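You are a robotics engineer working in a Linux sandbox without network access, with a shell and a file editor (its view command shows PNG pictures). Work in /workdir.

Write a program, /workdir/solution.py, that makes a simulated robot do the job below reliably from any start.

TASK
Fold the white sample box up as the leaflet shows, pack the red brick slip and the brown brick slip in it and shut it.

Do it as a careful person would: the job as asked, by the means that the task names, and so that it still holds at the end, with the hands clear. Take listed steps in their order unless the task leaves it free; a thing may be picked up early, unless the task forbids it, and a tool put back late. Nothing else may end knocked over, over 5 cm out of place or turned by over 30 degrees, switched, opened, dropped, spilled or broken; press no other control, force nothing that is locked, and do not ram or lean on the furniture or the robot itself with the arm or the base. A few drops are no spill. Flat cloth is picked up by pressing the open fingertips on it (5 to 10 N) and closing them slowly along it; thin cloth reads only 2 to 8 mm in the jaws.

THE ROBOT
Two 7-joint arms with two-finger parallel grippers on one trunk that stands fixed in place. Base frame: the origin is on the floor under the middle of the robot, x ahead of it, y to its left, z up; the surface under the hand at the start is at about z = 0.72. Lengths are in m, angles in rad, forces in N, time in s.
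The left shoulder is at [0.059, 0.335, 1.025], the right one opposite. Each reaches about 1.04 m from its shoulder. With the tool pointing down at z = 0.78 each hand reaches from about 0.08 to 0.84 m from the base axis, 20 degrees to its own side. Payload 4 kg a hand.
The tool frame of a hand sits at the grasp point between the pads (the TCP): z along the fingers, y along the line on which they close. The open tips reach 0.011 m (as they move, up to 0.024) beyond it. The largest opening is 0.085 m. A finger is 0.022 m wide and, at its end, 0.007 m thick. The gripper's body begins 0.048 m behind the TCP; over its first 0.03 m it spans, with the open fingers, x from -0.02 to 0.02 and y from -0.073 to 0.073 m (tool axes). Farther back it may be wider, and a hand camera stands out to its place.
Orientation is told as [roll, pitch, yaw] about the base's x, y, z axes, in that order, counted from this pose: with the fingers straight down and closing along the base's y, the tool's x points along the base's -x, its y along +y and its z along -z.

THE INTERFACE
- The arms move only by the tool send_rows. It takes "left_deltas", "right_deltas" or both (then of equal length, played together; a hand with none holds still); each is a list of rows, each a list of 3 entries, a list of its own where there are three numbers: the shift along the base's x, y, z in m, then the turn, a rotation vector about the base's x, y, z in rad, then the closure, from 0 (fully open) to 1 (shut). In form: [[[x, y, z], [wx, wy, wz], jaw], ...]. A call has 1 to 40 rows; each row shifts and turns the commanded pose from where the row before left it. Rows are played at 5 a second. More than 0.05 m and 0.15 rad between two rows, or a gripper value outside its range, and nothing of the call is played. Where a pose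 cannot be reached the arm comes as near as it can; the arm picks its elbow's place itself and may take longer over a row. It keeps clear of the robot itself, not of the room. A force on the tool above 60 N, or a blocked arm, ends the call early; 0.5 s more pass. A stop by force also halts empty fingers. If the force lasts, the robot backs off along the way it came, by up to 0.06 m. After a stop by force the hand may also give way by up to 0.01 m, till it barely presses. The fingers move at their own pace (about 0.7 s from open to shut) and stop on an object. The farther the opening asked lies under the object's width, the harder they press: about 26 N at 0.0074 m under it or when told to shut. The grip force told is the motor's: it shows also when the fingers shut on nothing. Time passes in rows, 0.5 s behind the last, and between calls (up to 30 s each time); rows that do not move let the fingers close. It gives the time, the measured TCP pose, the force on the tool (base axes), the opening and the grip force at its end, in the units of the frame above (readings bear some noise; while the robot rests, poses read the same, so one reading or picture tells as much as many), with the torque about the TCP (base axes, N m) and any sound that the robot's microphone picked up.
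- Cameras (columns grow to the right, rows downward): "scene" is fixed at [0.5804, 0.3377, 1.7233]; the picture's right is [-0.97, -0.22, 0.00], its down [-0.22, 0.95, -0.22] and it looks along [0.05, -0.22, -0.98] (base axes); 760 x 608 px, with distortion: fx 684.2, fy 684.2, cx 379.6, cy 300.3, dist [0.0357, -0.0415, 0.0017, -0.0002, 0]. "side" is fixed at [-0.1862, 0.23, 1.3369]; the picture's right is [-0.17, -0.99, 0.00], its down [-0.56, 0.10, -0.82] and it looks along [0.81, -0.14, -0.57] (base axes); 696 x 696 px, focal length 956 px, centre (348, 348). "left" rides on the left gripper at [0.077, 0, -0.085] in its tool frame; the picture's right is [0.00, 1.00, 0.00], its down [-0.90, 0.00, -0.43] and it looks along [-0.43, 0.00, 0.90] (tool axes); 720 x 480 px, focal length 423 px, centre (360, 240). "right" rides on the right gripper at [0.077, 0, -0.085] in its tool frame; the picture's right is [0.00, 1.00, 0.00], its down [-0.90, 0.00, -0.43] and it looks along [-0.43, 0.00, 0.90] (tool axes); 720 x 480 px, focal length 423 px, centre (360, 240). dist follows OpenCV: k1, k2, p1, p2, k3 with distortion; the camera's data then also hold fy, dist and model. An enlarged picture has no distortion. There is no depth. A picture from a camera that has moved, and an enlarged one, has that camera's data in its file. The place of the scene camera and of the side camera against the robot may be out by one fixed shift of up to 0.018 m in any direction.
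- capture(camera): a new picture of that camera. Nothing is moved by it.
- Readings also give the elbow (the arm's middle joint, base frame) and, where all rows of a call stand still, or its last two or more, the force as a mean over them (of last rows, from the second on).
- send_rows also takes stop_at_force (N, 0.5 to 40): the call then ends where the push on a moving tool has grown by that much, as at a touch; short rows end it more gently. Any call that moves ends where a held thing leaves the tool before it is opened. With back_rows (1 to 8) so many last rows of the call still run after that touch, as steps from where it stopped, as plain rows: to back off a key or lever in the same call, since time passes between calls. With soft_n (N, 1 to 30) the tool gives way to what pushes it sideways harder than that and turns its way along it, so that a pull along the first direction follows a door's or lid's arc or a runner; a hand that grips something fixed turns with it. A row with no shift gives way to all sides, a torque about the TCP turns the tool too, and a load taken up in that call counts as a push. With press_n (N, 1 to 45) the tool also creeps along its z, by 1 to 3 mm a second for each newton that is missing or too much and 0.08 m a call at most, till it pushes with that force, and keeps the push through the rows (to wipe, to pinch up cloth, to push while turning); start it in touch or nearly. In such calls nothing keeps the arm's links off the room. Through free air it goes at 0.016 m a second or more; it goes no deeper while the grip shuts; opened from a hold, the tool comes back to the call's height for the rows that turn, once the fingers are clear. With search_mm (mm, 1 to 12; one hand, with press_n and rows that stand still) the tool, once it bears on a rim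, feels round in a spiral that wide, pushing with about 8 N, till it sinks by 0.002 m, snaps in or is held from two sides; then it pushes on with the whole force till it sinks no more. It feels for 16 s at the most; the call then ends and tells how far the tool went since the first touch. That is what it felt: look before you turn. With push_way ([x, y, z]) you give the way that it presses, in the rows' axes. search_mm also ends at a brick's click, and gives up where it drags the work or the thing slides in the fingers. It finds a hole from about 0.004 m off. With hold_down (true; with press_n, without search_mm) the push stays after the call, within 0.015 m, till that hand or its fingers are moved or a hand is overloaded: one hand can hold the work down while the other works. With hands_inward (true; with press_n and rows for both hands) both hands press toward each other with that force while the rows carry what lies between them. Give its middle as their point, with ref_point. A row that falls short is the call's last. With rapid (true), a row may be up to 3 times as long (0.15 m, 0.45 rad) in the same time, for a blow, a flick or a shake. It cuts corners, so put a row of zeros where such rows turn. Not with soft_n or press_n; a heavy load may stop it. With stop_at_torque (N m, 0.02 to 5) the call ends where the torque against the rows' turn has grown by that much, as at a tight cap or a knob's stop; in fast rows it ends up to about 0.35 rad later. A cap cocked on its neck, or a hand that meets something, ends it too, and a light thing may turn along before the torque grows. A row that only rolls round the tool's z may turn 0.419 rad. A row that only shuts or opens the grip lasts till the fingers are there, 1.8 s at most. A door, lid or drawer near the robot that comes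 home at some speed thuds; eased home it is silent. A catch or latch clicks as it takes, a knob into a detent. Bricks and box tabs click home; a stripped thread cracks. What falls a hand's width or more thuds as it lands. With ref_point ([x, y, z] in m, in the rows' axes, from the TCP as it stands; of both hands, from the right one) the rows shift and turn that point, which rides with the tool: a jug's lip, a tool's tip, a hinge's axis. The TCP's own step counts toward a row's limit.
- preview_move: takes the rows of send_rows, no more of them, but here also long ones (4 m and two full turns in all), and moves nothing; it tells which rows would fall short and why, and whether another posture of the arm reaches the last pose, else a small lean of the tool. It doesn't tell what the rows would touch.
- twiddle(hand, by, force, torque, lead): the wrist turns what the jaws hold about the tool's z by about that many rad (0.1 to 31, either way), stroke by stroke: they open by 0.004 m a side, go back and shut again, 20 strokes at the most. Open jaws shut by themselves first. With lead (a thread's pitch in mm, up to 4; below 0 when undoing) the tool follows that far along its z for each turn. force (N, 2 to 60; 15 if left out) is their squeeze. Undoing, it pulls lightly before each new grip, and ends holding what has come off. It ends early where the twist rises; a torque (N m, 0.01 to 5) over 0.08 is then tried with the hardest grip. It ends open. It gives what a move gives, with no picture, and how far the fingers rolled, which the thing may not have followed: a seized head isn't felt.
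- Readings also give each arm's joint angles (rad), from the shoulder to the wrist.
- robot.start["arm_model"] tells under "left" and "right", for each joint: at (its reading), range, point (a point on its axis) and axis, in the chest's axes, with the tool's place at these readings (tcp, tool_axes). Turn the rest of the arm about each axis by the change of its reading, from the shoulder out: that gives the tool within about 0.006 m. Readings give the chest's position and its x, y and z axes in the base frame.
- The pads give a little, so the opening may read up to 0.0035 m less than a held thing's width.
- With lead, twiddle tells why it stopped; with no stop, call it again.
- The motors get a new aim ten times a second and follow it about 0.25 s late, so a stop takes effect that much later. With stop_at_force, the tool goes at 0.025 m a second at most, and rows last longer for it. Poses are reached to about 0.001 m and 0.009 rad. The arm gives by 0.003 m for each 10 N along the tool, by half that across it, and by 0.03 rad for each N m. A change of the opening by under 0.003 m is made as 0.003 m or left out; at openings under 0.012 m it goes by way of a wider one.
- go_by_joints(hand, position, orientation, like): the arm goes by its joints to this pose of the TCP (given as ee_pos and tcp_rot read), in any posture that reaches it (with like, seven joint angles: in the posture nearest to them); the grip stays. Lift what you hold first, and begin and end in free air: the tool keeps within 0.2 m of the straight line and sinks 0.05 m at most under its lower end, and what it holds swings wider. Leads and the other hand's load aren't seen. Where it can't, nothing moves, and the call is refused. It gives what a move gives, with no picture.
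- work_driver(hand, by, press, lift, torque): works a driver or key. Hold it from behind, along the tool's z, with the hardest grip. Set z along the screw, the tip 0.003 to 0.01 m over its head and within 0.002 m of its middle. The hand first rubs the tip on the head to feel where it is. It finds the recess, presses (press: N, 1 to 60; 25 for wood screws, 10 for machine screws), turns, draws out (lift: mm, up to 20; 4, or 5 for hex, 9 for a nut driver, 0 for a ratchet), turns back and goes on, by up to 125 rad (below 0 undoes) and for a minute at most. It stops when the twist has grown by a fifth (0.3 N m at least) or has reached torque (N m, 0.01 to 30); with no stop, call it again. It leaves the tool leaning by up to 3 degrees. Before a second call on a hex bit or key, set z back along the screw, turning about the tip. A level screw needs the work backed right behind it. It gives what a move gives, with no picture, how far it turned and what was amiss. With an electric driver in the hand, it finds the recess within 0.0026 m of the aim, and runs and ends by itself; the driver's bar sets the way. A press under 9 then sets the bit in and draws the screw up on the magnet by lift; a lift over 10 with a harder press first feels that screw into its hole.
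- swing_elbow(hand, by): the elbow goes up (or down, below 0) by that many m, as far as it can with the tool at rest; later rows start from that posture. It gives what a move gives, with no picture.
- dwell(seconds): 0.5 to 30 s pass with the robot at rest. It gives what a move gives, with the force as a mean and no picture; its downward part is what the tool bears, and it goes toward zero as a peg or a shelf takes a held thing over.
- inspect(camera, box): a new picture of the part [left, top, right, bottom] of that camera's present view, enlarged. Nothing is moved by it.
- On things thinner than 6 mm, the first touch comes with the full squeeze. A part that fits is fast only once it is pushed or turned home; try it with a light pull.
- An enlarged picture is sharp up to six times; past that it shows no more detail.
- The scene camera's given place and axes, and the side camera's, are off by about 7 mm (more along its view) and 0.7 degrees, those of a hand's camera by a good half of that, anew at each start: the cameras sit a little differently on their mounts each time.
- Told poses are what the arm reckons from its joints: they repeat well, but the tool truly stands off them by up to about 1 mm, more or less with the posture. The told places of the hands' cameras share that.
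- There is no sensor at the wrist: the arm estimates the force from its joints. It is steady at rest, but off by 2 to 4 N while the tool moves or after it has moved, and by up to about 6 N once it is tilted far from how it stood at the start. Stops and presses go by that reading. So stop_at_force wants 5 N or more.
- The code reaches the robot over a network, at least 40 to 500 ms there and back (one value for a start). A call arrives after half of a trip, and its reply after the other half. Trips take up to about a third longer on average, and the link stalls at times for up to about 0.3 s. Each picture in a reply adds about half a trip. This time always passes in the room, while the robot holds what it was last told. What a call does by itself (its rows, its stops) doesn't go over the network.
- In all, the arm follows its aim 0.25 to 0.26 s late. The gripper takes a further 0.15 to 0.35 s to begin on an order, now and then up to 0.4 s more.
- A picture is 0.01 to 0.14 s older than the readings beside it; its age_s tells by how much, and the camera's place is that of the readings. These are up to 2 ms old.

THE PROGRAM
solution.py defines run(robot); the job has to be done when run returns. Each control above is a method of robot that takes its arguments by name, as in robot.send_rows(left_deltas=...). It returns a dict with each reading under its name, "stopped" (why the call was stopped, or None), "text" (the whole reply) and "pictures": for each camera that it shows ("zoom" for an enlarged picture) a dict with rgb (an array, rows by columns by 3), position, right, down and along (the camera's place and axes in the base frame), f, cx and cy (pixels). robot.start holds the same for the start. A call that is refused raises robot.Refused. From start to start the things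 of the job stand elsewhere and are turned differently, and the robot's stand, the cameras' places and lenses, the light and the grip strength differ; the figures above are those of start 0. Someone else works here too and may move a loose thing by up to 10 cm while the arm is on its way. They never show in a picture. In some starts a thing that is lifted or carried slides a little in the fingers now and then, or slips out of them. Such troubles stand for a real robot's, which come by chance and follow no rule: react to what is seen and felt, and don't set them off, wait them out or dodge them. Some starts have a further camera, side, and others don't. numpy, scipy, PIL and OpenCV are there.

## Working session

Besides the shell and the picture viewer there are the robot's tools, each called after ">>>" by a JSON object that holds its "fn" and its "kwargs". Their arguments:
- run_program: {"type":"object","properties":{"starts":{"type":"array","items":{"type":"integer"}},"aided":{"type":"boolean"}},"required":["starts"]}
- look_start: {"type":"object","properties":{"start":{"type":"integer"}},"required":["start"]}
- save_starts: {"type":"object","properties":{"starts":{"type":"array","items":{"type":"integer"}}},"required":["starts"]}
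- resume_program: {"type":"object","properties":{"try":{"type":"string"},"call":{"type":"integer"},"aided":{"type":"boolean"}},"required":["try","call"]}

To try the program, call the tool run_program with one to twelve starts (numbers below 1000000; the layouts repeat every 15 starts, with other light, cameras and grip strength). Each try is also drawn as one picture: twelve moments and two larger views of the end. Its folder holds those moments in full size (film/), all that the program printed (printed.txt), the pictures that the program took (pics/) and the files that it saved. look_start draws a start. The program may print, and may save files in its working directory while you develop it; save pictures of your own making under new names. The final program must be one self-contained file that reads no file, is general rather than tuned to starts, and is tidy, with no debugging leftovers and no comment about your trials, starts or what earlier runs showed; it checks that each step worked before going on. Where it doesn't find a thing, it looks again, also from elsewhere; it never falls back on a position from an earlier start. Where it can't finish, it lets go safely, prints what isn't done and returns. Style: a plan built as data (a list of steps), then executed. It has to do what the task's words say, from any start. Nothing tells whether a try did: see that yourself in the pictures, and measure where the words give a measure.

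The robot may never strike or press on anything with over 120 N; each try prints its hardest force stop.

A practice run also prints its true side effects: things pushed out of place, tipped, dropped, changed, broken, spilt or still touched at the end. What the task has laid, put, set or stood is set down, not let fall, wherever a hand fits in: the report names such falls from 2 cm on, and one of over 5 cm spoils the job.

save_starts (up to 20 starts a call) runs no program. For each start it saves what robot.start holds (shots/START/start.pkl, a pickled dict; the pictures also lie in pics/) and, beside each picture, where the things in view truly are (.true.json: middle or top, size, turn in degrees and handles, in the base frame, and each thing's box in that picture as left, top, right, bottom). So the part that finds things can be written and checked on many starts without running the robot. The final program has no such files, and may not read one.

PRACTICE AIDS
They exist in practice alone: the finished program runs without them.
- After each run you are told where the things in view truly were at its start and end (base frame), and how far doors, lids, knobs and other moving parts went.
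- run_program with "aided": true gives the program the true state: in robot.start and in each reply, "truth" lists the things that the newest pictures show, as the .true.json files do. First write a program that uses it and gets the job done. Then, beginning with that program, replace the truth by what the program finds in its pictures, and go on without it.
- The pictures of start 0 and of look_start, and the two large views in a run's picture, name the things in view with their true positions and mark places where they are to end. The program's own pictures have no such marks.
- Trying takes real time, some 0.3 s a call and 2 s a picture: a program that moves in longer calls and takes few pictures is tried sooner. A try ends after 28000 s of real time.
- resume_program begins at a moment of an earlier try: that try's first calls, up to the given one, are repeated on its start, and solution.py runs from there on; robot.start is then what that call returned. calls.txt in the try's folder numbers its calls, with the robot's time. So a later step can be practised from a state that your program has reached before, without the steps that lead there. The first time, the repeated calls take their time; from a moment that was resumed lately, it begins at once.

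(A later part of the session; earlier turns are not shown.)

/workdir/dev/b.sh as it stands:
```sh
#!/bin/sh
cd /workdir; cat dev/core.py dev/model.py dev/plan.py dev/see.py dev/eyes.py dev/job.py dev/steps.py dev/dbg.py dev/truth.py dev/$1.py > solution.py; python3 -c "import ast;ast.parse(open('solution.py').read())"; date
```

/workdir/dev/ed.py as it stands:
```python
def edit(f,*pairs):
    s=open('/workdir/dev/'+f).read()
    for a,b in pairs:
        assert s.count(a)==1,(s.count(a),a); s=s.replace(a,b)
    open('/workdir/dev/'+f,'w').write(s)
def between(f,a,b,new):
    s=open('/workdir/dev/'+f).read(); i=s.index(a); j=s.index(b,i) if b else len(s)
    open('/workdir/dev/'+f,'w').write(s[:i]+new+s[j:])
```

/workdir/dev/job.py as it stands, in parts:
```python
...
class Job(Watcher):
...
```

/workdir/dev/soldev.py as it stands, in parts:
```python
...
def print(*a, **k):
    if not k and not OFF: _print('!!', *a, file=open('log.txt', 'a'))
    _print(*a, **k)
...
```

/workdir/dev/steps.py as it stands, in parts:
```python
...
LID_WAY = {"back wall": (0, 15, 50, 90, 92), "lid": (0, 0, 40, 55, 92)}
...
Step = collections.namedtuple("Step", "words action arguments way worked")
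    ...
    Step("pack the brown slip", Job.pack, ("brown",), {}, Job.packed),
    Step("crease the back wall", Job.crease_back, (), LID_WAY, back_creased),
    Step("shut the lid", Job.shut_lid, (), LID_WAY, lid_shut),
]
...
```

```bash
cd /workdir; for d in runs/084_*; do echo $d; grep -E '^(==|!!|LOOK)' $d/log.txt | sed -n '/bring the lid/,$p' | cut -c1-150; grep '!!' $d/log.txt; done; python3 - <<'E'
from PIL import Image
import glob
fs=sorted(glob.glob('/workdir/runs/002*/pics/*zoom*.png'))
W=Image.new('RGB',(4*450,2*450))
for i,f in enumerate(fs[:8]): W.paste(Image.open(f).resize((450,450)),((i%4)*450,(i//4)*450))
W.save('/workdir/v/a.png')
E
```

```text
runs/084_start4005
== bring the lid within reach (call 123)
LOOK t=367 box[456,-33,-34] err[-0.5,1.2] 0.1 wt=90-10 iw=89+10 red[-132,-43] e4 brown[183,-104] e0
== fold the right lid wing up (call 143)
LOOK t=398 box[451,-29,-35] err[0.8,0.7] 0.3 wt=90-10 iw=89+10 rlw=93+1 red[-126,-44] e4 brown[190,-101] e0
== fold the left lid wing up (call 156)
LOOK t=430 box[451,-30,-36] err[-0.2,0.6] -0.4 wt=90-10 iw=89+10 llw=90+0 red[-127,-46] e1 brown[193,-94] e0
== fold the lid flap up (call 169)
LOOK t=459 box[450,-32,-36] err[0.2,0.3] -0.2 wt=90-10 iw=89+10 lf=65-3 red[-125,-43] e4 brown[194,-93] e2
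== pack the red slip (call 182)
LOOK t=502 box[450,-32,-36] err[0.5,0.6] 0.2 wt=90-10 iw=89+10 brown[193,-95] e2 red[-29,2] e1
== push the red slip aside (call 202)
LOOK t=516 box[447,-31,-37] err[0.6,1.5] 0.6 wt=90-10 iw=89+10 brown[197,-92] e2 red[-31,2] e2
== pack the brown slip (call 209)
LOOK t=546 box[447,-30,-37] err[1.1,0.7] 0.5 wt=90-10 iw=89+10 red[-37,2] e1 brown[32,4] e1
== crease the back wall (call 222)
LOOK t=570 box[447,-30,-37] err[1.8,0.0] 0.1 wt=90-10 iw=89+10 bw=13+0 red[-38,4] e1 brown[30,6] e1
== shut the lid (call 234)
LOOK t=610 box[447,-30,-37] err[-1.6,0.6] 0.8 rbe=89-4 lbe=89-4 wt=90-10 iw=89+10 bw=87+1 lid=94-4 lf=85+5 red[-35,3] e1 brown[34,5] e1
!! left: []
!! left: []
runs/084_start4021
== bring the lid within reach (call 121)
LOOK t=353 box[390,-30,-71] err[0.7,-1.3] 0.1 wt=90-19 iw=89+7 red[-164,-29] e4 brown[161,-77] e1
== fold the right lid wing up (call 151)
LOOK t=382 box[389,-29,-70] err[1.2,-0.7] 0.5 wt=90-19 iw=89+7 rlw=91-1 red[-163,-21] e2 brown[160,-81] e1
== fold the left lid wing up (call 164)
LOOK t=409 box[389,-31,-70] err[-1.0,-0.9] -0.5 wt=90-19 iw=89+7 llw=90+2 red[-162,-23] e2 brown[162,-79] e3
== fold the lid flap up (call 177)
LOOK t=438 box[386,-33,-70] err[-0.7,-1.2] -0.2 wt=90-19 iw=90+6 lf=66+1 red[-163,-18] e2 brown[160,-76] e3
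== pack the red slip (call 191)
LOOK t=463 box[386,-33,-70] err[0.6,-1.3] 0.0 wt=90-19 brown[158,-76] e3 red[-30,7] e1
== push the red slip aside (call 204)
LOOK t=476 box[385,-33,-70] err[0.4,-0.5] -0.1 wt=90-19 brown[159,-76] e3 red[-35,6] e3
== pack the brown slip (call 211)
LOOK t=498 box[385,-33,-70] err[0.3,-0.5] -0.0 wt=89-18 red[-36,6] e2 brown[35,3] e5
== crease the back wall (call 224)
LOOK t=522 box[385,-33,-70] err[0.1,-1.4] 0.2 wt=89-18 bw=11+1 red[-35,4] e4 brown[34,2] e5
== shut the lid (call 237)
LOOK t=566 box[385,-33,-70] err[0.8,-1.5] -0.3 rbe=89-7 lbe=89-4 wt=89-18 bw=87+2 lid=93-2 lf=86+4 red[-36,4] e4 brown[33,2] e4
!! left: []
!! left: []
runs/084_start4037
== bring the lid within reach (call 120)
LOOK t=326 box[406,71,-71] err[-0.6,1.5] -0.2 wt=88-8 iw=91+8 brown[174,64] e2 red[271,59] e2
== fold the right lid wing up (call 139)
LOOK t=355 box[405,73,-71] err[-0.7,0.7] -0.3 wt=88-8 iw=91+8 rlw=91-1 brown[175,66] e4 red[273,60] e2
== fold the left lid wing up (call 153)
LOOK t=380 box[406,71,-72] err[-1.2,1.7] -0.0 wt=88-8 iw=91+8 llw=90+3 brown[173,68] e4 red[271,63] e2
== fold the lid flap up (call 166)
LOOK t=407 box[402,68,-72] err[-1.9,2.1] 0.2 wt=88-8 iw=91+8 lf=68+2 brown[173,69] e2 red[270,66] e2
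== pack the red slip (call 179)
LOOK t=434 box[402,68,-72] err[-0.9,1.9] 0.4 wt=88-8 iw=91+8 brown[172,69] e2 red[-32,4] e2
== push the red slip aside (call 192)
LOOK t=446 box[400,72,-73] err[-0.5,1.8] 0.3 wt=88-8 iw=91+8 brown[175,73] e2 red[-33,4] e2
== pack the brown slip (call 199)
LOOK t=469 box[399,74,-73] err[-0.6,2.1] -0.1 wt=88-8 iw=91+8 red[-32,4] e2 brown[37,6] e4
== crease the back wall (call 213)
LOOK t=490 box[400,74,-73] err[-0.6,1.7] -0.2 wt=88-8 iw=91+8 bw=13+0 red[-32,4] e1 brown[36,2] e4
== shut the lid (call 225)
LOOK t=528 box[400,74,-74] err[-3.4,0.8] 0.4 rbe=89-4 wt=88-8 iw=91+8 bw=87-1 lid=92+0 lf=87+3 red[-29,4] e1 brown[39,3] e3
!! left: []
!! left: []
runs/084_start4053
== bring the lid within reach (call 147)
LOOK t=377 box[450,-23,-40] err[0.1,-1.2] 0.3 wt=90-10 iw=89+10 brown[159,-79] e0 red[264,-77] e1
== fold the right lid wing up (call 168)
LOOK t=406 box[447,-20,-40] err[-1.3,-2.6] -0.1 wt=90-10 iw=89+10 rlw=92+0 brown[166,-80] e2 red[274,-76] e5
== fold the left lid wing up (call 182)
LOOK t=437 box[448,-21,-41] err[-1.3,-0.6] -0.2 wt=90-10 iw=89+10 llw=89+0 brown[166,-78] e2 red[274,-73] e5
== fold the lid flap up (call 196)
LOOK t=461 box[446,-26,-40] err[0.6,-1.6] -0.1 wt=90-10 iw=89+10 lf=66-4 brown[161,-75] e2 red[269,-72] e5
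== pack the red slip (call 209)
LOOK t=491 box[446,-26,-40] err[-0.1,-0.6] -0.9 wt=90-10 iw=89+10 brown[163,-74] e2 red[-30,4] e1
== push the red slip aside (call 224)
LOOK t=505 box[445,-25,-41] err[-0.8,-1.5] -0.3 wt=90-10 iw=89+10 brown[165,-72] e2 red[-32,4] e2
== pack the brown slip (call 231)
LOOK t=529 box[445,-24,-41] err[-0.8,-1.2] -0.2 wt=90-10 iw=89+10 red[-36,4] e2 brown[31,5] e3
== crease the back wall (call 244)
LOOK t=553 box[444,-24,-41] err[0.3,-1.9] 0.2 wt=90-10 iw=89+10 bw=12+0 red[-38,4] e4 brown[30,5] e4
== shut the lid (call 257)
LOOK t=588 box[442,-27,-40] err[-1.5,-1.5] 0.4 lbe=89-5 wt=89-9 iw=90+9 bw=87+1 lid=93-3 lf=86+4 red[-37,8] e3 brown[32,8] e1
!! left: []
!! left: []
```

View /workdir/v/a.png

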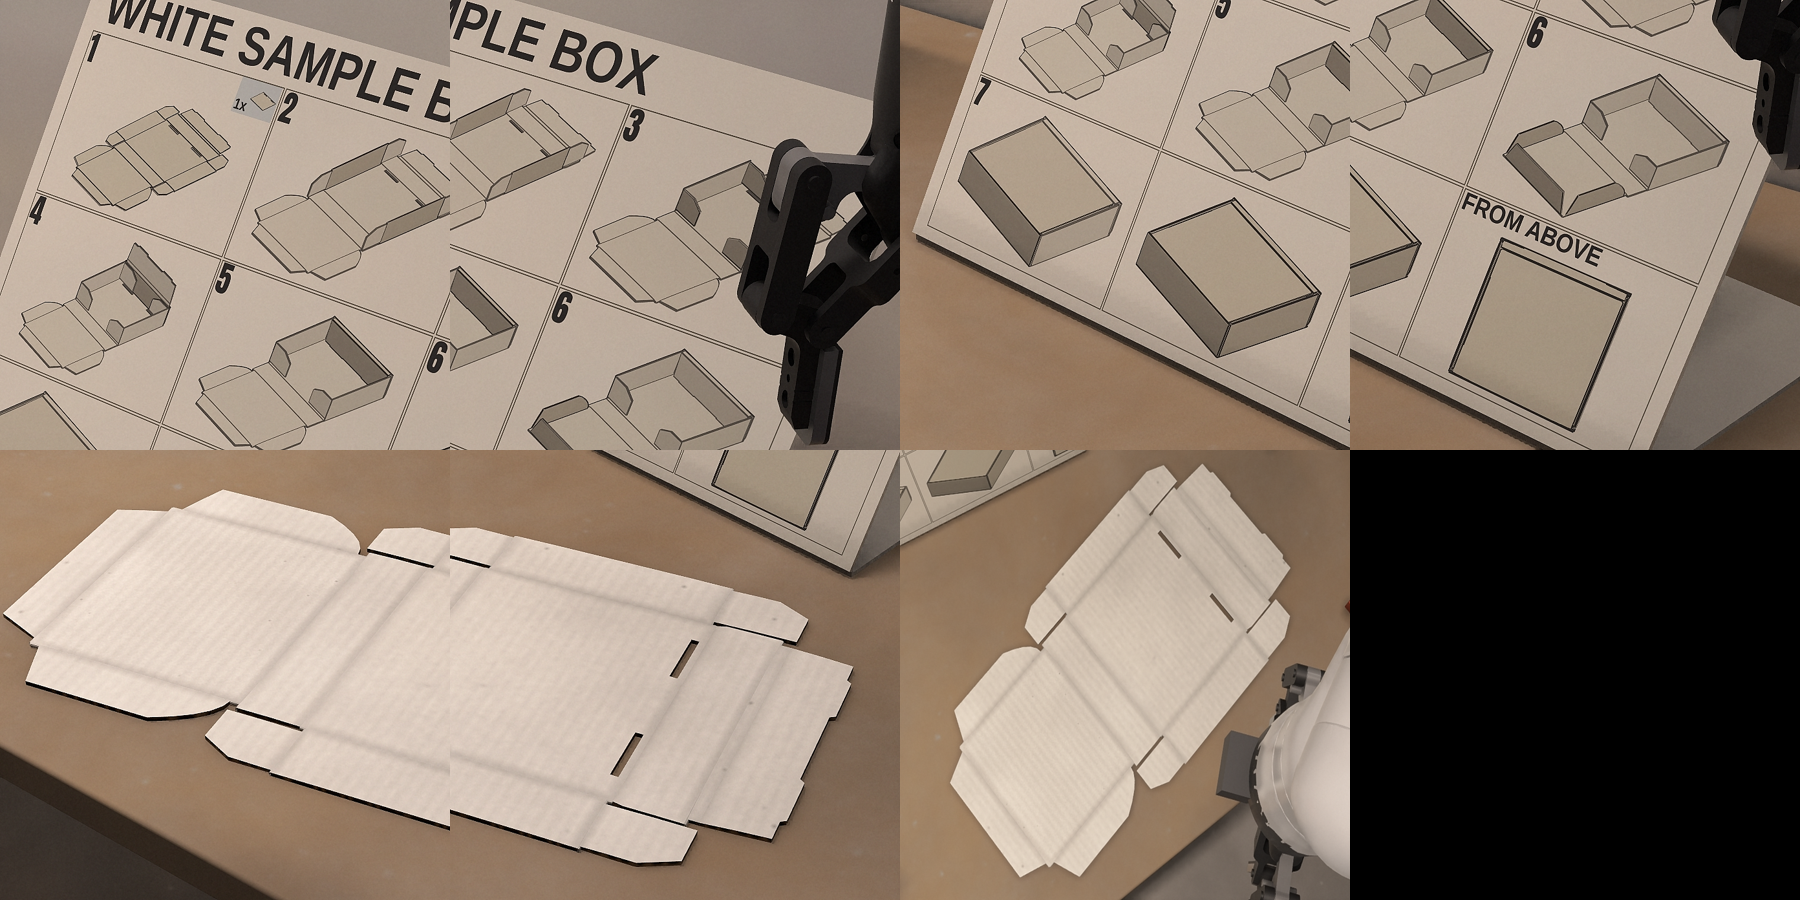

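View /workdir/runs/084_start4037/film.png

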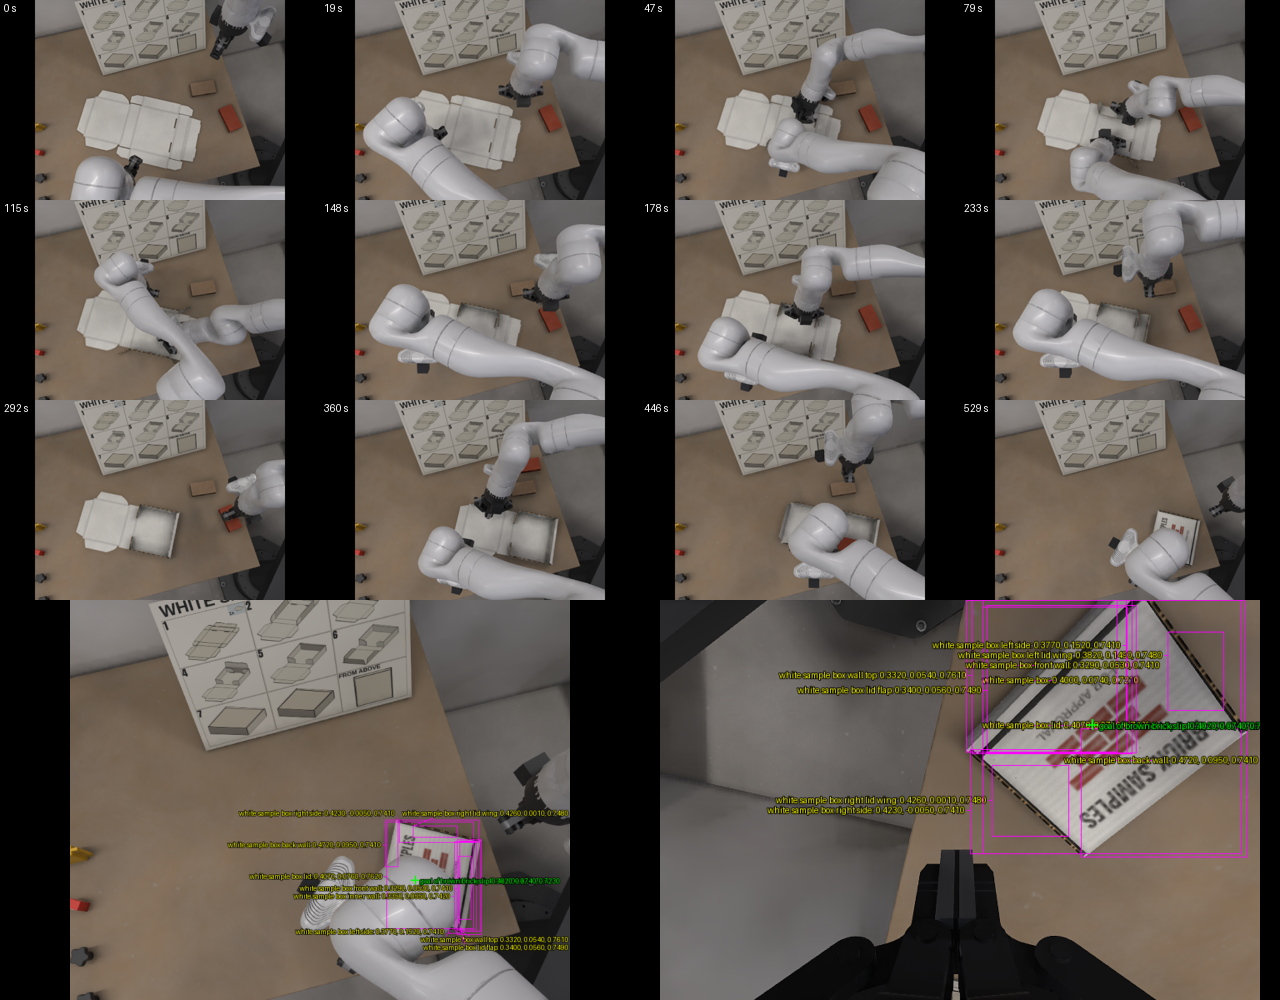

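```bash
cd /workdir; python3 - <<'E'
import sys; sys.path.insert(0,'dev')
from ed import *
edit('steps.py',("""    Step("crease the back wall", Job.crease_back, (), LID_WAY, back_creased),
""","""    Step("leave the red slip in the box", Job.pack, ("red",), {}, Job.packed),
    Step("crease the back wall", Job.crease_back, (), LID_WAY, back_creased),
"""))
E
dev/b.sh e2; python3 -c "print([(n,n%15) for n in (4069,4085,4101,4117,4133,4149,4165,4181,4197,4213,4229)])"
```

```text
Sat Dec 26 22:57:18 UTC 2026
[(4069, 4), (4085, 5), (4101, 6), (4117, 7), (4133, 8), (4149, 9), (4165, 10), (4181, 11), (4197, 12), (4213, 13), (4229, 14)]
```

>>> {"fn": "run_program", "kwargs": {"starts": [4069,4085,4101,4117,4133,4149,4165,4181,4197,4213,4229], "aided": true}}

```text
start 4069: the program ran to its end; ended at 581 s after 282 calls; force stops 0; side effects: none; picture: runs/085_start4069/film.png
truly, at the start (base frame, m): white sample box middle [0.55, 0.057, 0.721], turned -53.0 degrees; red brick slip middle [0.37, -0.039, 0.73], turned 128.0 degrees; white sample box inside top [0.551, 0.058, 0.723], turned -53.0 degrees; brown brick slip middle [0.505, -0.145, 0.73], turned -18.0 degrees; white sample box left side middle [0.489, 0.138, 0.721], turned to 0.0 degrees (shut 90.0, open 0.0); white sample box left back ear middle [0.564, 0.194, 0.721], turned to 0.0 degrees (shut 90.0, open 0.0); white sample box right front ear middle [0.534, -0.08, 0.721], turned to 0.0 degrees (shut 90.0, open 0.0); white sample box back wall middle [0.625, 0.113, 0.721], turned to -0.0 degrees (shut 90.0, open 0.0); white sample box left front ear middle [0.413, 0.081, 0.721], turned to 0.0 degrees (shut 90.0, open 0.0); white sample box left lid wing middle [0.643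, 0.241, 0.721], turned to 0.0 degrees (shut 90.0, open 0.0); white sample box front wall middle [0.475, 0.001, 0.721], turned to -0.0 degrees (shut 90.0, open 0.0); white sample box lid middle [0.696, 0.167, 0.721], turned to 0.0 degrees (shut 90.0, open 0.0); white sample box wall top middle [0.457, -0.013, 0.721], turned to 0.0 degrees (shut 90.0, open 0.0); white sample box right side middle [0.611, -0.024, 0.721], turned to 0.0 degrees (shut 90.0, open 0.0); white sample box inner wall middle [0.438, -0.026, 0.721], turned to 0.0 degrees (shut 90.0, open 0.0); white sample box right back ear middle [0.685, 0.032, 0.721], turned to 0.0 degrees (shut 90.0, open 0.0)
truly, at the end (base frame, m): white sample box middle [0.444, -0.034, 0.721], turned -40.0 degrees; red brick slip middle [0.422, -0.003, 0.733], turned 49.0 degrees; white sample box inside top [0.445, -0.033, 0.723], turned -40.0 degrees; brown brick slip middle [0.474, -0.047, 0.733], turned 50.0 degrees; white sample box wall top middle [0.398, -0.089, 0.761], turned to 89.0 degrees (shut 90.0, open 0.0); white sample box lid flap middle [0.403, -0.082, 0.744], turned to 85.4 degrees (shut 90.0, open 0.0); white sample box front wall middle [0.396, -0.091, 0.741], turned to 89.2 degrees (shut 90.0, open 0.0); white sample box inner wall middle [0.401, -0.086, 0.741], turned to 90.0 degrees (shut 90.0, open 0.0); white sample box left front ear middle [0.354, -0.051, 0.741], turned to 89.5 degrees (shut 90.0, open 0.0); white sample box lid middle [0.448, -0.029, 0.76], turned to 93.8 degrees (shut 90.0, open 0.0); white sample box right front ear middle [0.442, -0.125, 0.741], turned to 89.5 degrees (shut 90.0, open 0.0); white sample box left back ear middle [0.444, 0.058, 0.741], turned to 89.2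 degrees (shut 90.0, open 0.0); white sample box left lid wing middle [0.388, 0.019, 0.745], turned to 89.4 degrees (shut 90.0, open 0.0); white sample box left side middle [0.381, 0.018, 0.741], turned to 89.4 degrees (shut 90.0, open 0.0); white sample box right lid wing middle [0.505, -0.08, 0.745], turned to 91.6 degrees (shut 90.0, open 0.0); white sample box back wall middle [0.492, 0.023, 0.741], turned to 86.8 degrees (shut 90.0, open 0.0)
truly, parts that move: white sample box left side turns from 90 (shut) to 0 (open) degrees: 0 at the start, 0 to 156.5 on the way, 89.4 at the end; white sample box left back ear turns from 90 (shut) to 0 (open) degrees: 0 at the start, -60.4 to 166 on the way, 89.2 at the end; white sample box right front ear turns from 90 (shut) to 0 (open) degrees: 0 at the start, -76.3 to 155 on the way, 89.5 at the end; white sample box back wall turns from 90 (shut) to 0 (open) degrees: -0 at the start, -0.7 to 90.7 on the way, 86.8 at the end; white sample box left front ear turns from 90 (shut) to 0 (open) degrees: 0 at the start, -60.5 to 156.1 on the way, 89.5 at the end; white sample box left lid wing turns from 90 (shut) to 0 (open) degrees: 0 at the start, 0 to 172 on the way, 89.4 at the end; white sample box front wall turns from 90 (shut) to 0 (open) degrees: -0 at the start, -0.2 to 90.7 on the way, 89.2 at the end; white sample box lid turns from 90 (shut) to 0 (open) degrees: 0 at the start, -0.2 to 93.8 on the way, 93.8 at the end
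left: []

start 4085: the program ran to its end; ended at 584 s after 272 calls; force stops 0; side effects: none; picture: runs/085_start4085/film.png
truly, at the start (base frame, m): white sample box middle [0.547, 0.174, 0.721], turned -63.0 degrees; red brick slip middle [0.359, 0.036, 0.73], turned 14.0 degrees; white sample box inside top [0.548, 0.175, 0.723], turned -63.0 degrees; brown brick slip middle [0.58, -0.096, 0.73], turned -95.0 degrees; white sample box right front ear middle [0.509, 0.041, 0.721], turned to 0.0 degrees (shut 90.0, open 0.0); white sample box right side middle [0.593, 0.084, 0.721], turned to 0.0 degrees (shut 90.0, open 0.0); white sample box left back ear middle [0.583, 0.306, 0.721], turned to 0.0 degrees (shut 90.0, open 0.0); white sample box left lid wing middle [0.668, 0.34, 0.721], turned to 0.0 degrees (shut 90.0, open 0.0); white sample box left side middle [0.5, 0.264, 0.721], turned to 0.0 degrees (shut 90.0, open 0.0); white sample box inner wall middle [0.423, 0.11, 0.721], turned to 0.0 degrees (shut 90.0, open 0.0); white sample box wall top middle [0.443, 0.12, 0.721], turned to 0.0 degrees (shut 90.0, open 0.0); white sample box front wall middle [0.463, 0.131, 0.721], turned to -0.0 degrees (shut 90.0, open 0.0); white sample box back wall middle [0.63, 0.217, 0.721], turned to -0.0 degrees (shut 90.0, open 0.0); white sample box right back ear middle [0.676, 0.127, 0.721], turned to 0.0 degrees (shut 90.0, open 0.0); white sample box lid middle [0.708, 0.258, 0.721], turned to 0.0 degrees (shut 90.0, open 0.0); white sample box left front ear middle [0.416, 0.22, 0.721], turned to 0.0 degrees (shut 90.0, open 0.0)
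truly, at the end (base frame, m): white sample box middle [0.383, 0.065, 0.721], turned -59.0 degrees; red brick slip middle [0.369, 0.099, 0.733], turned 30.0 degrees; white sample box inside top [0.385, 0.066, 0.723], turned -59.0 degrees; brown brick slip middle [0.404, 0.04, 0.733], turned -149.0 degrees; white sample box wall top middle [0.322, 0.028, 0.761], turned to 85.0 degrees (shut 90.0, open 0.0); white sample box right front ear middle [0.352, -0.021, 0.741], turned to 89.5 degrees (shut 90.0, open 0.0); white sample box front wall middle [0.32, 0.027, 0.741], turned to 89.2 degrees (shut 90.0, open 0.0); white sample box inner wall middle [0.326, 0.03, 0.742], turned to 93.9 degrees (shut 90.0, open 0.0); white sample box lid flap middle [0.329, 0.032, 0.741], turned to 88.4 degrees (shut 90.0, open 0.0); white sample box left back ear middle [0.414, 0.152, 0.741], turned to 89.5 degrees (shut 90.0, open 0.0); white sample box lid middle [0.388, 0.067, 0.758], turned to 91.8 degrees (shut 90.0, open 0.0); white sample box right lid wing middle [0.425, 0.001, 0.744], turned to 91.5 degrees (shut 90.0, open 0.0); white sample box left front ear middle [0.293, 0.078, 0.741], turned to 89.5 degrees (shut 90.0, open 0.0); white sample box right side middle [0.425, -0.005, 0.741], turned to 89.1 degrees (shut 90.0, open 0.0); white sample box back wall middle [0.447, 0.103, 0.741], turned to 90.1 degrees (shut 90.0, open 0.0); white sample box left lid wing middle [0.346, 0.132, 0.744], turned to 89.9 degrees (shut 90.0, open 0.0)
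truly, parts that move: white sample box right front ear turns from 90 (shut) to 0 (open) degrees: 0 at the start, -78.9 to 153.6 on the way, 89.5 at the end; white sample box right side turns from 90 (shut) to 0 (open) degrees: 0 at the start, 0 to 161.4 on the way, 89.1 at the end; white sample box left back ear turns from 90 (shut) to 0 (open) degrees: 0 at the start, -70.3 to 162.7 on the way, 89.5 at the end; white sample box left lid wing turns from 90 (shut) to 0 (open) degrees: 0 at the start, 0 to 172 on the way, 89.9 at the end; white sample box left side turns from 90 (shut) to 0 (open) degrees: 0 at the start, 0 to 159.6 on the way, 88.9 at the end; white sample box inner wall turns from 90 (shut) to 0 (open) degrees: 0 at the start, 0 to 124.1 on the way, 93.9 at the end; white sample box wall top turns from 90 (shut) to 0 (open) degrees: 0 at the start, 0 to 89.7 on the way, 85 at the end; white sample box front wall turns from 90 (shut) to 0 (open) degrees: -0 at the start, -0.2 to 90.8 on the way, 89.2 at the end
left: []

start 4101: the program ran to its end; ended at 592 s after 279 calls; force stops 0; side effects: none; picture: runs/085_start4101/film.png
truly, at the start (base frame, m): white sample box middle [0.594, 0.032, 0.721], turned -42.0 degrees; red brick slip middle [0.327, 0.013, 0.73], turned 174.0 degrees; white sample box inside top [0.595, 0.033, 0.723], turned -42.0 degrees; brown brick slip middle [0.497, -0.154, 0.73], turned -8.0 degrees; white sample box left side middle [0.518, 0.1, 0.721], turned to -0.0 degrees (shut 90.0, open 0.0); white sample box left front ear middle [0.455, 0.029, 0.721], turned to 0.0 degrees (shut 90.0, open 0.0); white sample box inner wall middle [0.5, -0.071, 0.721], turned to 0.0 degrees (shut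 90.0, open 0.0); white sample box left back ear middle [0.581, 0.168, 0.722], turned to 0.0 degrees (shut 90.0, open 0.0); white sample box wall top middle [0.515, -0.055, 0.721], turned to 0.0 degrees (shut 90.0, open 0.0); white sample box front wall middle [0.531, -0.038, 0.721], turned to -0.0 degrees (shut 90.0, open 0.0); white sample box right front ear middle [0.605, -0.106, 0.721], turned to 0.0 degrees (shut 90.0, open 0.0); white sample box back wall middle [0.656, 0.101, 0.721], turned to -0.0 degrees (shut 90.0, open 0.0); white sample box left lid wing middle [0.649, 0.23, 0.721], turned to 0.0 degrees (shut 90.0, open 0.0); white sample box lid middle [0.716, 0.167, 0.721], turned to 0.0 degrees (shut 90.0, open 0.0); white sample box right side middle [0.669, -0.036, 0.721], turned to 0.0 degrees (shut 90.0, open 0.0)
truly, at the end (base frame, m): white sample box middle [0.445, -0.021, 0.721], turned -42.0 degrees; red brick slip middle [0.421, 0.007, 0.733], turned -132.0 degrees; white sample box inside top [0.446, -0.02, 0.723], turned -42.0 degrees; brown brick slip middle [0.471, -0.039, 0.733], turned 49.0 degrees; white sample box wall top middle [0.398, -0.075, 0.761], turned to 85.5 degrees (shut 90.0, open 0.0); white sample box front wall middle [0.395, -0.077, 0.741], turned to 89.2 degrees (shut 90.0, open 0.0); white sample box inner wall middle [0.4, -0.072, 0.742], turned to 93.4 degrees (shut 90.0, open 0.0); white sample box lid flap middle [0.403, -0.069, 0.741], turned to 88.0 degrees (shut 90.0, open 0.0); white sample box left front ear middle [0.355, -0.036, 0.741], turned to 89.5 degrees (shut 90.0, open 0.0); white sample box right front ear middle [0.441, -0.113, 0.741], turned to 89.5 degrees (shut 90.0, open 0.0); white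 sample box lid middle [0.448, -0.018, 0.758], turned to 92.1 degrees (shut 90.0, open 0.0); white sample box left back ear middle [0.447, 0.071, 0.741], turned to 89.5 degrees (shut 90.0, open 0.0); white sample box left lid wing middle [0.389, 0.032, 0.744], turned to 89.8 degrees (shut 90.0, open 0.0); white sample box left side middle [0.384, 0.033, 0.741], turned to 89.1 degrees (shut 90.0, open 0.0); white sample box back wall middle [0.494, 0.034, 0.741], turned to 89.6 degrees (shut 90.0, open 0.0); white sample box right lid wing middle [0.504, -0.07, 0.744], turned to 92.3 degrees (shut 90.0, open 0.0)
truly, parts that move: white sample box left side turns from 90 (shut) to 0 (open) degrees: -0 at the start, -0 to 160.5 on the way, 89.1 at the end; white sample box left front ear turns from 90 (shut) to 0 (open) degrees: 0 at the start, -75.2 to 154.4 on the way, 89.5 at the end; white sample box inner wall turns from 90 (shut) to 0 (open) degrees: 0 at the start, 0 to 123.9 on the way, 93.4 at the end; white sample box left back ear turns from 90 (shut) to 0 (open) degrees: 0 at the start, -75.1 to 161 on the way, 89.5 at the end; white sample box wall top turns from 90 (shut) to 0 (open) degrees: 0 at the start, 0 to 90.2 on the way, 85.5 at the end; white sample box front wall turns from 90 (shut) to 0 (open) degrees: -0 at the start, -0.2 to 90.7 on the way, 89.2 at the end; white sample box right front ear turns from 90 (shut) to 0 (open) degrees: 0 at the start, -77.8 to 151.1 on the way, 89.5 at the end; white sample box back wall turns from 90 (shut) to 0 (open) degrees: -0 at the start, -0.7 to 90.6 on the way, 89.6 at the end
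left: []

start 4117: the program ran to its end; ended at 594 s after 277 calls; force stops 0; side effects: none; picture: runs/085_start4117/film.png
truly, at the start (base frame, m): white sample box middle [0.568, 0.129, 0.721], turned -18.0 degrees; red brick slip middle [0.374, 0.018, 0.73], turned 18.0 degrees; white sample box inside top [0.568, 0.13, 0.723], turned -18.0 degrees; brown brick slip middle [0.508, -0.111, 0.73], turned 176.0 degrees; white sample box left back ear middle [0.5, 0.248, 0.721], turned to 0.0 degrees (shut 90.0, open 0.0); white sample box inner wall middle [0.526, -0.004, 0.721], turned to 0.0 degrees (shut 90.0, open 0.0); white sample box left side middle [0.471, 0.159, 0.721], turned to 0.0 degrees (shut 90.0, open 0.0); white sample box left lid wing middle [0.536, 0.332, 0.721], turned to 0.0 degrees (shut 90.0, open 0.0); white sample box wall top middle [0.532, 0.017, 0.721], turned to 0.0 degrees (shut 90.0, open 0.0); white sample box back wall middle [0.596, 0.218, 0.721], turned to -0.0 degrees (shut 90.0, open 0.0); white sample box lid middle [0.623, 0.302, 0.721], turned to 0.0 degrees (shut 90.0, open 0.0); white sample box front wall middle [0.539, 0.039, 0.721], turned to -0.0 degrees (shut 90.0, open 0.0); white sample box right front ear middle [0.635, 0.008, 0.721], turned to 0.0 degrees (shut 90.0, open 0.0); white sample box left front ear middle [0.443, 0.069, 0.721], turned to 0.0 degrees (shut 90.0, open 0.0); white sample box lid flap middle [0.648, 0.382, 0.721], turned to 0.0 degrees (shut 90.0, open 0.0); white sample box right back ear middle [0.692, 0.187, 0.721], turned to 0.0 degrees (shut 90.0, open 0.0)
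truly, at the end (base frame, m): white sample box middle [0.403, 0.091, 0.721], turned -57.0 degrees; red brick slip middle [0.391, 0.129, 0.733], turned 30.0 degrees; white sample box inside top [0.404, 0.092, 0.723], turned -57.0 degrees; brown brick slip middle [0.422, 0.069, 0.733], turned -148.0 degrees; white sample box wall top middle [0.343, 0.052, 0.761], turned to 86.0 degrees (shut 90.0, open 0.0); white sample box lid flap middle [0.35, 0.057, 0.746], turned to 86.3 degrees (shut 90.0, open 0.0); white sample box right front ear middle [0.374, 0.004, 0.741], turned to 89.5 degrees (shut 90.0, open 0.0); white sample box front wall middle [0.34, 0.051, 0.741], turned to 89.2 degrees (shut 90.0, open 0.0); white sample box inner wall middle [0.346, 0.055, 0.742], turned to 92.9 degrees (shut 90.0, open 0.0); white sample box lid middle [0.409, 0.095, 0.761], turned to 92.8 degrees (shut 90.0, open 0.0); white sample box left back ear middle [0.43, 0.179, 0.741], turned to 89.2 degrees (shut 90.0, open 0.0); white sample box left front ear middle [0.312, 0.101, 0.741], turned to 89.5 degrees (shut 90.0, open 0.0); white sample box right lid wing middle [0.448, 0.029, 0.746], turned to 92.2 degrees (shut 90.0, open 0.0); white sample box right side middle [0.447, 0.022, 0.741], turned to 89.3 degrees (shut 90.0, open 0.0); white sample box back wall middle [0.466, 0.131, 0.741], turned to 86.7 degrees (shut 90.0, open 0.0); white sample box left lid wing middle [0.365, 0.158, 0.746], turned to 90.0 degrees (shut 90.0, open 0.0)
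truly, parts that move: white sample box left back ear turns from 90 (shut) to 0 (open) degrees: 0 at the start, -70 to 164 on the way, 89.2 at the end; white sample box inner wall turns from 90 (shut) to 0 (open) degrees: 0 at the start, 0 to 126.4 on the way, 92.9 at the end; white sample box left side turns from 90 (shut) to 0 (open) degrees: 0 at the start, 0 to 159.4 on the way, 89.1 at the end; white sample box left lid wing turns from 90 (shut) to 0 (open) degrees: 0 at the start, 0 to 172 on the way, 90 at the end; white sample box wall top turns from 90 (shut) to 0 (open) degrees: 0 at the start, 0 to 90.5 on the way, 86 at the end; white sample box back wall turns from 90 (shut) to 0 (open) degrees: -0 at the start, -0.6 to 90.6 on the way, 86.7 at the end; white sample box lid turns from 90 (shut) to 0 (open) degrees: 0 at the start, -0.4 to 92.8 on the way, 92.8 at the end; white sample box front wall turns from 90 (shut) to 0 (open) degrees: -0 at the start, -0.1 to 90.8 on the way, 89.2 at the end
left: []

start 4133: the program ran to its end; ended at 563 s after 274 calls; force stops 0; side effects: none; picture: runs/085_start4133/film.png
truly, at the start (base frame, m): white sample box middle [0.598, 0.118, 0.721], turned -68.0 degrees; red brick slip middle [0.431, 0.007, 0.73], turned -78.0 degrees; white sample box inside top [0.6, 0.119, 0.723], turned -68.0 degrees; brown brick slip middle [0.524, -0.139, 0.73], turned -172.0 degrees; white sample box left front ear middle [0.473, 0.177, 0.721], turned to 0.0 degrees (shut 90.0, open 0.0); white sample box inner wall middle [0.469, 0.067, 0.721], turned to 0.0 degrees (shut 90.0, open 0.0); white sample box wall top middle [0.49, 0.075, 0.721], turned to 0.0 degrees (shut 90.0, open 0.0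); white sample box front wall middle [0.511, 0.084, 0.721], turned to -0.0 degrees (shut 90.0, open 0.0); white sample box left side middle [0.561, 0.212, 0.721], turned to 0.0 degrees (shut 90.0, open 0.0); white sample box right front ear middle [0.547, -0.01, 0.721], turned to 0.0 degrees (shut 90.0, open 0.0); white sample box left back ear middle [0.648, 0.246, 0.721], turned to 0.0 degrees (shut 90.0, open 0.0); white sample box right side middle [0.635, 0.024, 0.721], turned to 0.0 degrees (shut 90.0, open 0.0); white sample box back wall middle [0.686, 0.153, 0.721], turned to -0.0 degrees (shut 90.0, open 0.0)
truly, at the end (base frame, m): white sample box middle [0.44, -0.04, 0.721], turned -41.0 degrees; red brick slip middle [0.416, -0.011, 0.733], turned -132.0 degrees; white sample box inside top [0.441, -0.038, 0.723], turned -41.0 degrees; brown brick slip middle [0.468, -0.055, 0.733], turned -130.0 degrees; white sample box wall top middle [0.394, -0.094, 0.761], turned to 86.5 degrees (shut 90.0, open 0.0); white sample box front wall middle [0.392, -0.096, 0.741], turned to 89.2 degrees (shut 90.0, open 0.0); white sample box inner wall middle [0.396, -0.091, 0.742], turned to 92.5 degrees (shut 90.0, open 0.0); white sample box lid flap middle [0.399, -0.088, 0.74], turned to 88.3 degrees (shut 90.0, open 0.0); white sample box left front ear middle [0.35, -0.056, 0.741], turned to 89.5 degrees (shut 90.0, open 0.0); white sample box lid middle [0.443, -0.036, 0.758], turned to 92.0 degrees (shut 90.0, open 0.0); white sample box right front ear middle [0.438, -0.131, 0.741], turned to 89.5 degrees (shut 90.0, open 0.0); white sample box left back ear middle [0.441, 0.053, 0.741], turned to 89.7 degrees (shut 90.0, open 0.0); white sample box left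 lid wing middle [0.383, 0.013, 0.743], turned to 89.4 degrees (shut 90.0, open 0.0); white sample box left side middle [0.378, 0.013, 0.741], turned to 89.2 degrees (shut 90.0, open 0.0); white sample box back wall middle [0.488, 0.016, 0.741], turned to 90.3 degrees (shut 90.0, open 0.0); white sample box right lid wing middle [0.5, -0.087, 0.743], turned to 91.6 degrees (shut 90.0, open 0.0)
truly, parts that move: white sample box left front ear turns from 90 (shut) to 0 (open) degrees: 0 at the start, -77.7 to 149.9 on the way, 89.5 at the end; white sample box inner wall turns from 90 (shut) to 0 (open) degrees: 0 at the start, 0 to 124.7 on the way, 92.5 at the end; white sample box wall top turns from 90 (shut) to 0 (open) degrees: 0 at the start, 0 to 91 on the way, 86.5 at the end; white sample box front wall turns from 90 (shut) to 0 (open) degrees: -0 at the start, -0.1 to 90.8 on the way, 89.2 at the end; white sample box left side turns from 90 (shut) to 0 (open) degrees: 0 at the start, 0 to 161.1 on the way, 89.2 at the end; white sample box right front ear turns from 90 (shut) to 0 (open) degrees: 0 at the start, -78.9 to 152.8 on the way, 89.5 at the end; white sample box left back ear turns from 90 (shut) to 0 (open) degrees: 0 at the start, -77.7 to 160 on the way, 89.7 at the end; white sample box right side turns from 90 (shut) to 0 (open) degrees: 0 at the start, 0 to 161.4 on the way, 89.1 at the end
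left: []

start 4149: the program ran to its end; ended at 565 s after 277 calls; force stops 0; side effects: none; picture: runs/085_start4149/film.png
truly, at the start (base frame, m): white sample box middle [0.61, 0.088, 0.721], turned -47.0 degrees; red brick slip middle [0.414, -0.013, 0.73], turned -154.0 degrees; white sample box inside top [0.611, 0.089, 0.723], turned -47.0 degrees; brown brick slip middle [0.532, -0.107, 0.73], turned 170.0 degrees; white sample box left side middle [0.54, 0.162, 0.721], turned to 0.0 degrees (shut 90.0, open 0.0); white sample box left back ear middle [0.608, 0.225, 0.721], turned to 0.0 degrees (shut 90.0, open 0.0); white sample box left front ear middle [0.472, 0.096, 0.721], turned to 0.0 degrees (shut 90.0, open 0.0); white sample box right front ear middle [0.61, -0.05, 0.721], turned to 0.0 degrees (shut 90.0, open 0.0); white sample box inner wall middle [0.509, -0.007, 0.721], turned to 0.0 degrees (shut 90.0, open 0.0); white sample box back wall middle [0.678, 0.153, 0.721], turned to -0.0 degrees (shut 90.0, open 0.0); white sample box left lid wing middle [0.681, 0.282, 0.721], turned to 0.0 degrees (shut 90.0, open 0.0); white sample box front wall middle [0.542, 0.024, 0.721], turned to -0.0 degrees (shut 90.0, open 0.0); white sample box wall top middle [0.525, 0.008, 0.721], turned to 0.0 degrees (shut 90.0, open 0.0); white sample box lid middle [0.742, 0.213, 0.721], turned to 0.0 degrees (shut 90.0, open 0.0); white sample box right side middle [0.679, 0.015, 0.721], turned to 0.0 degrees (shut 90.0, open 0.0); white sample box right back ear middle [0.747, 0.079, 0.721], turned to 0.0 degrees (shut 90.0, open 0.0)
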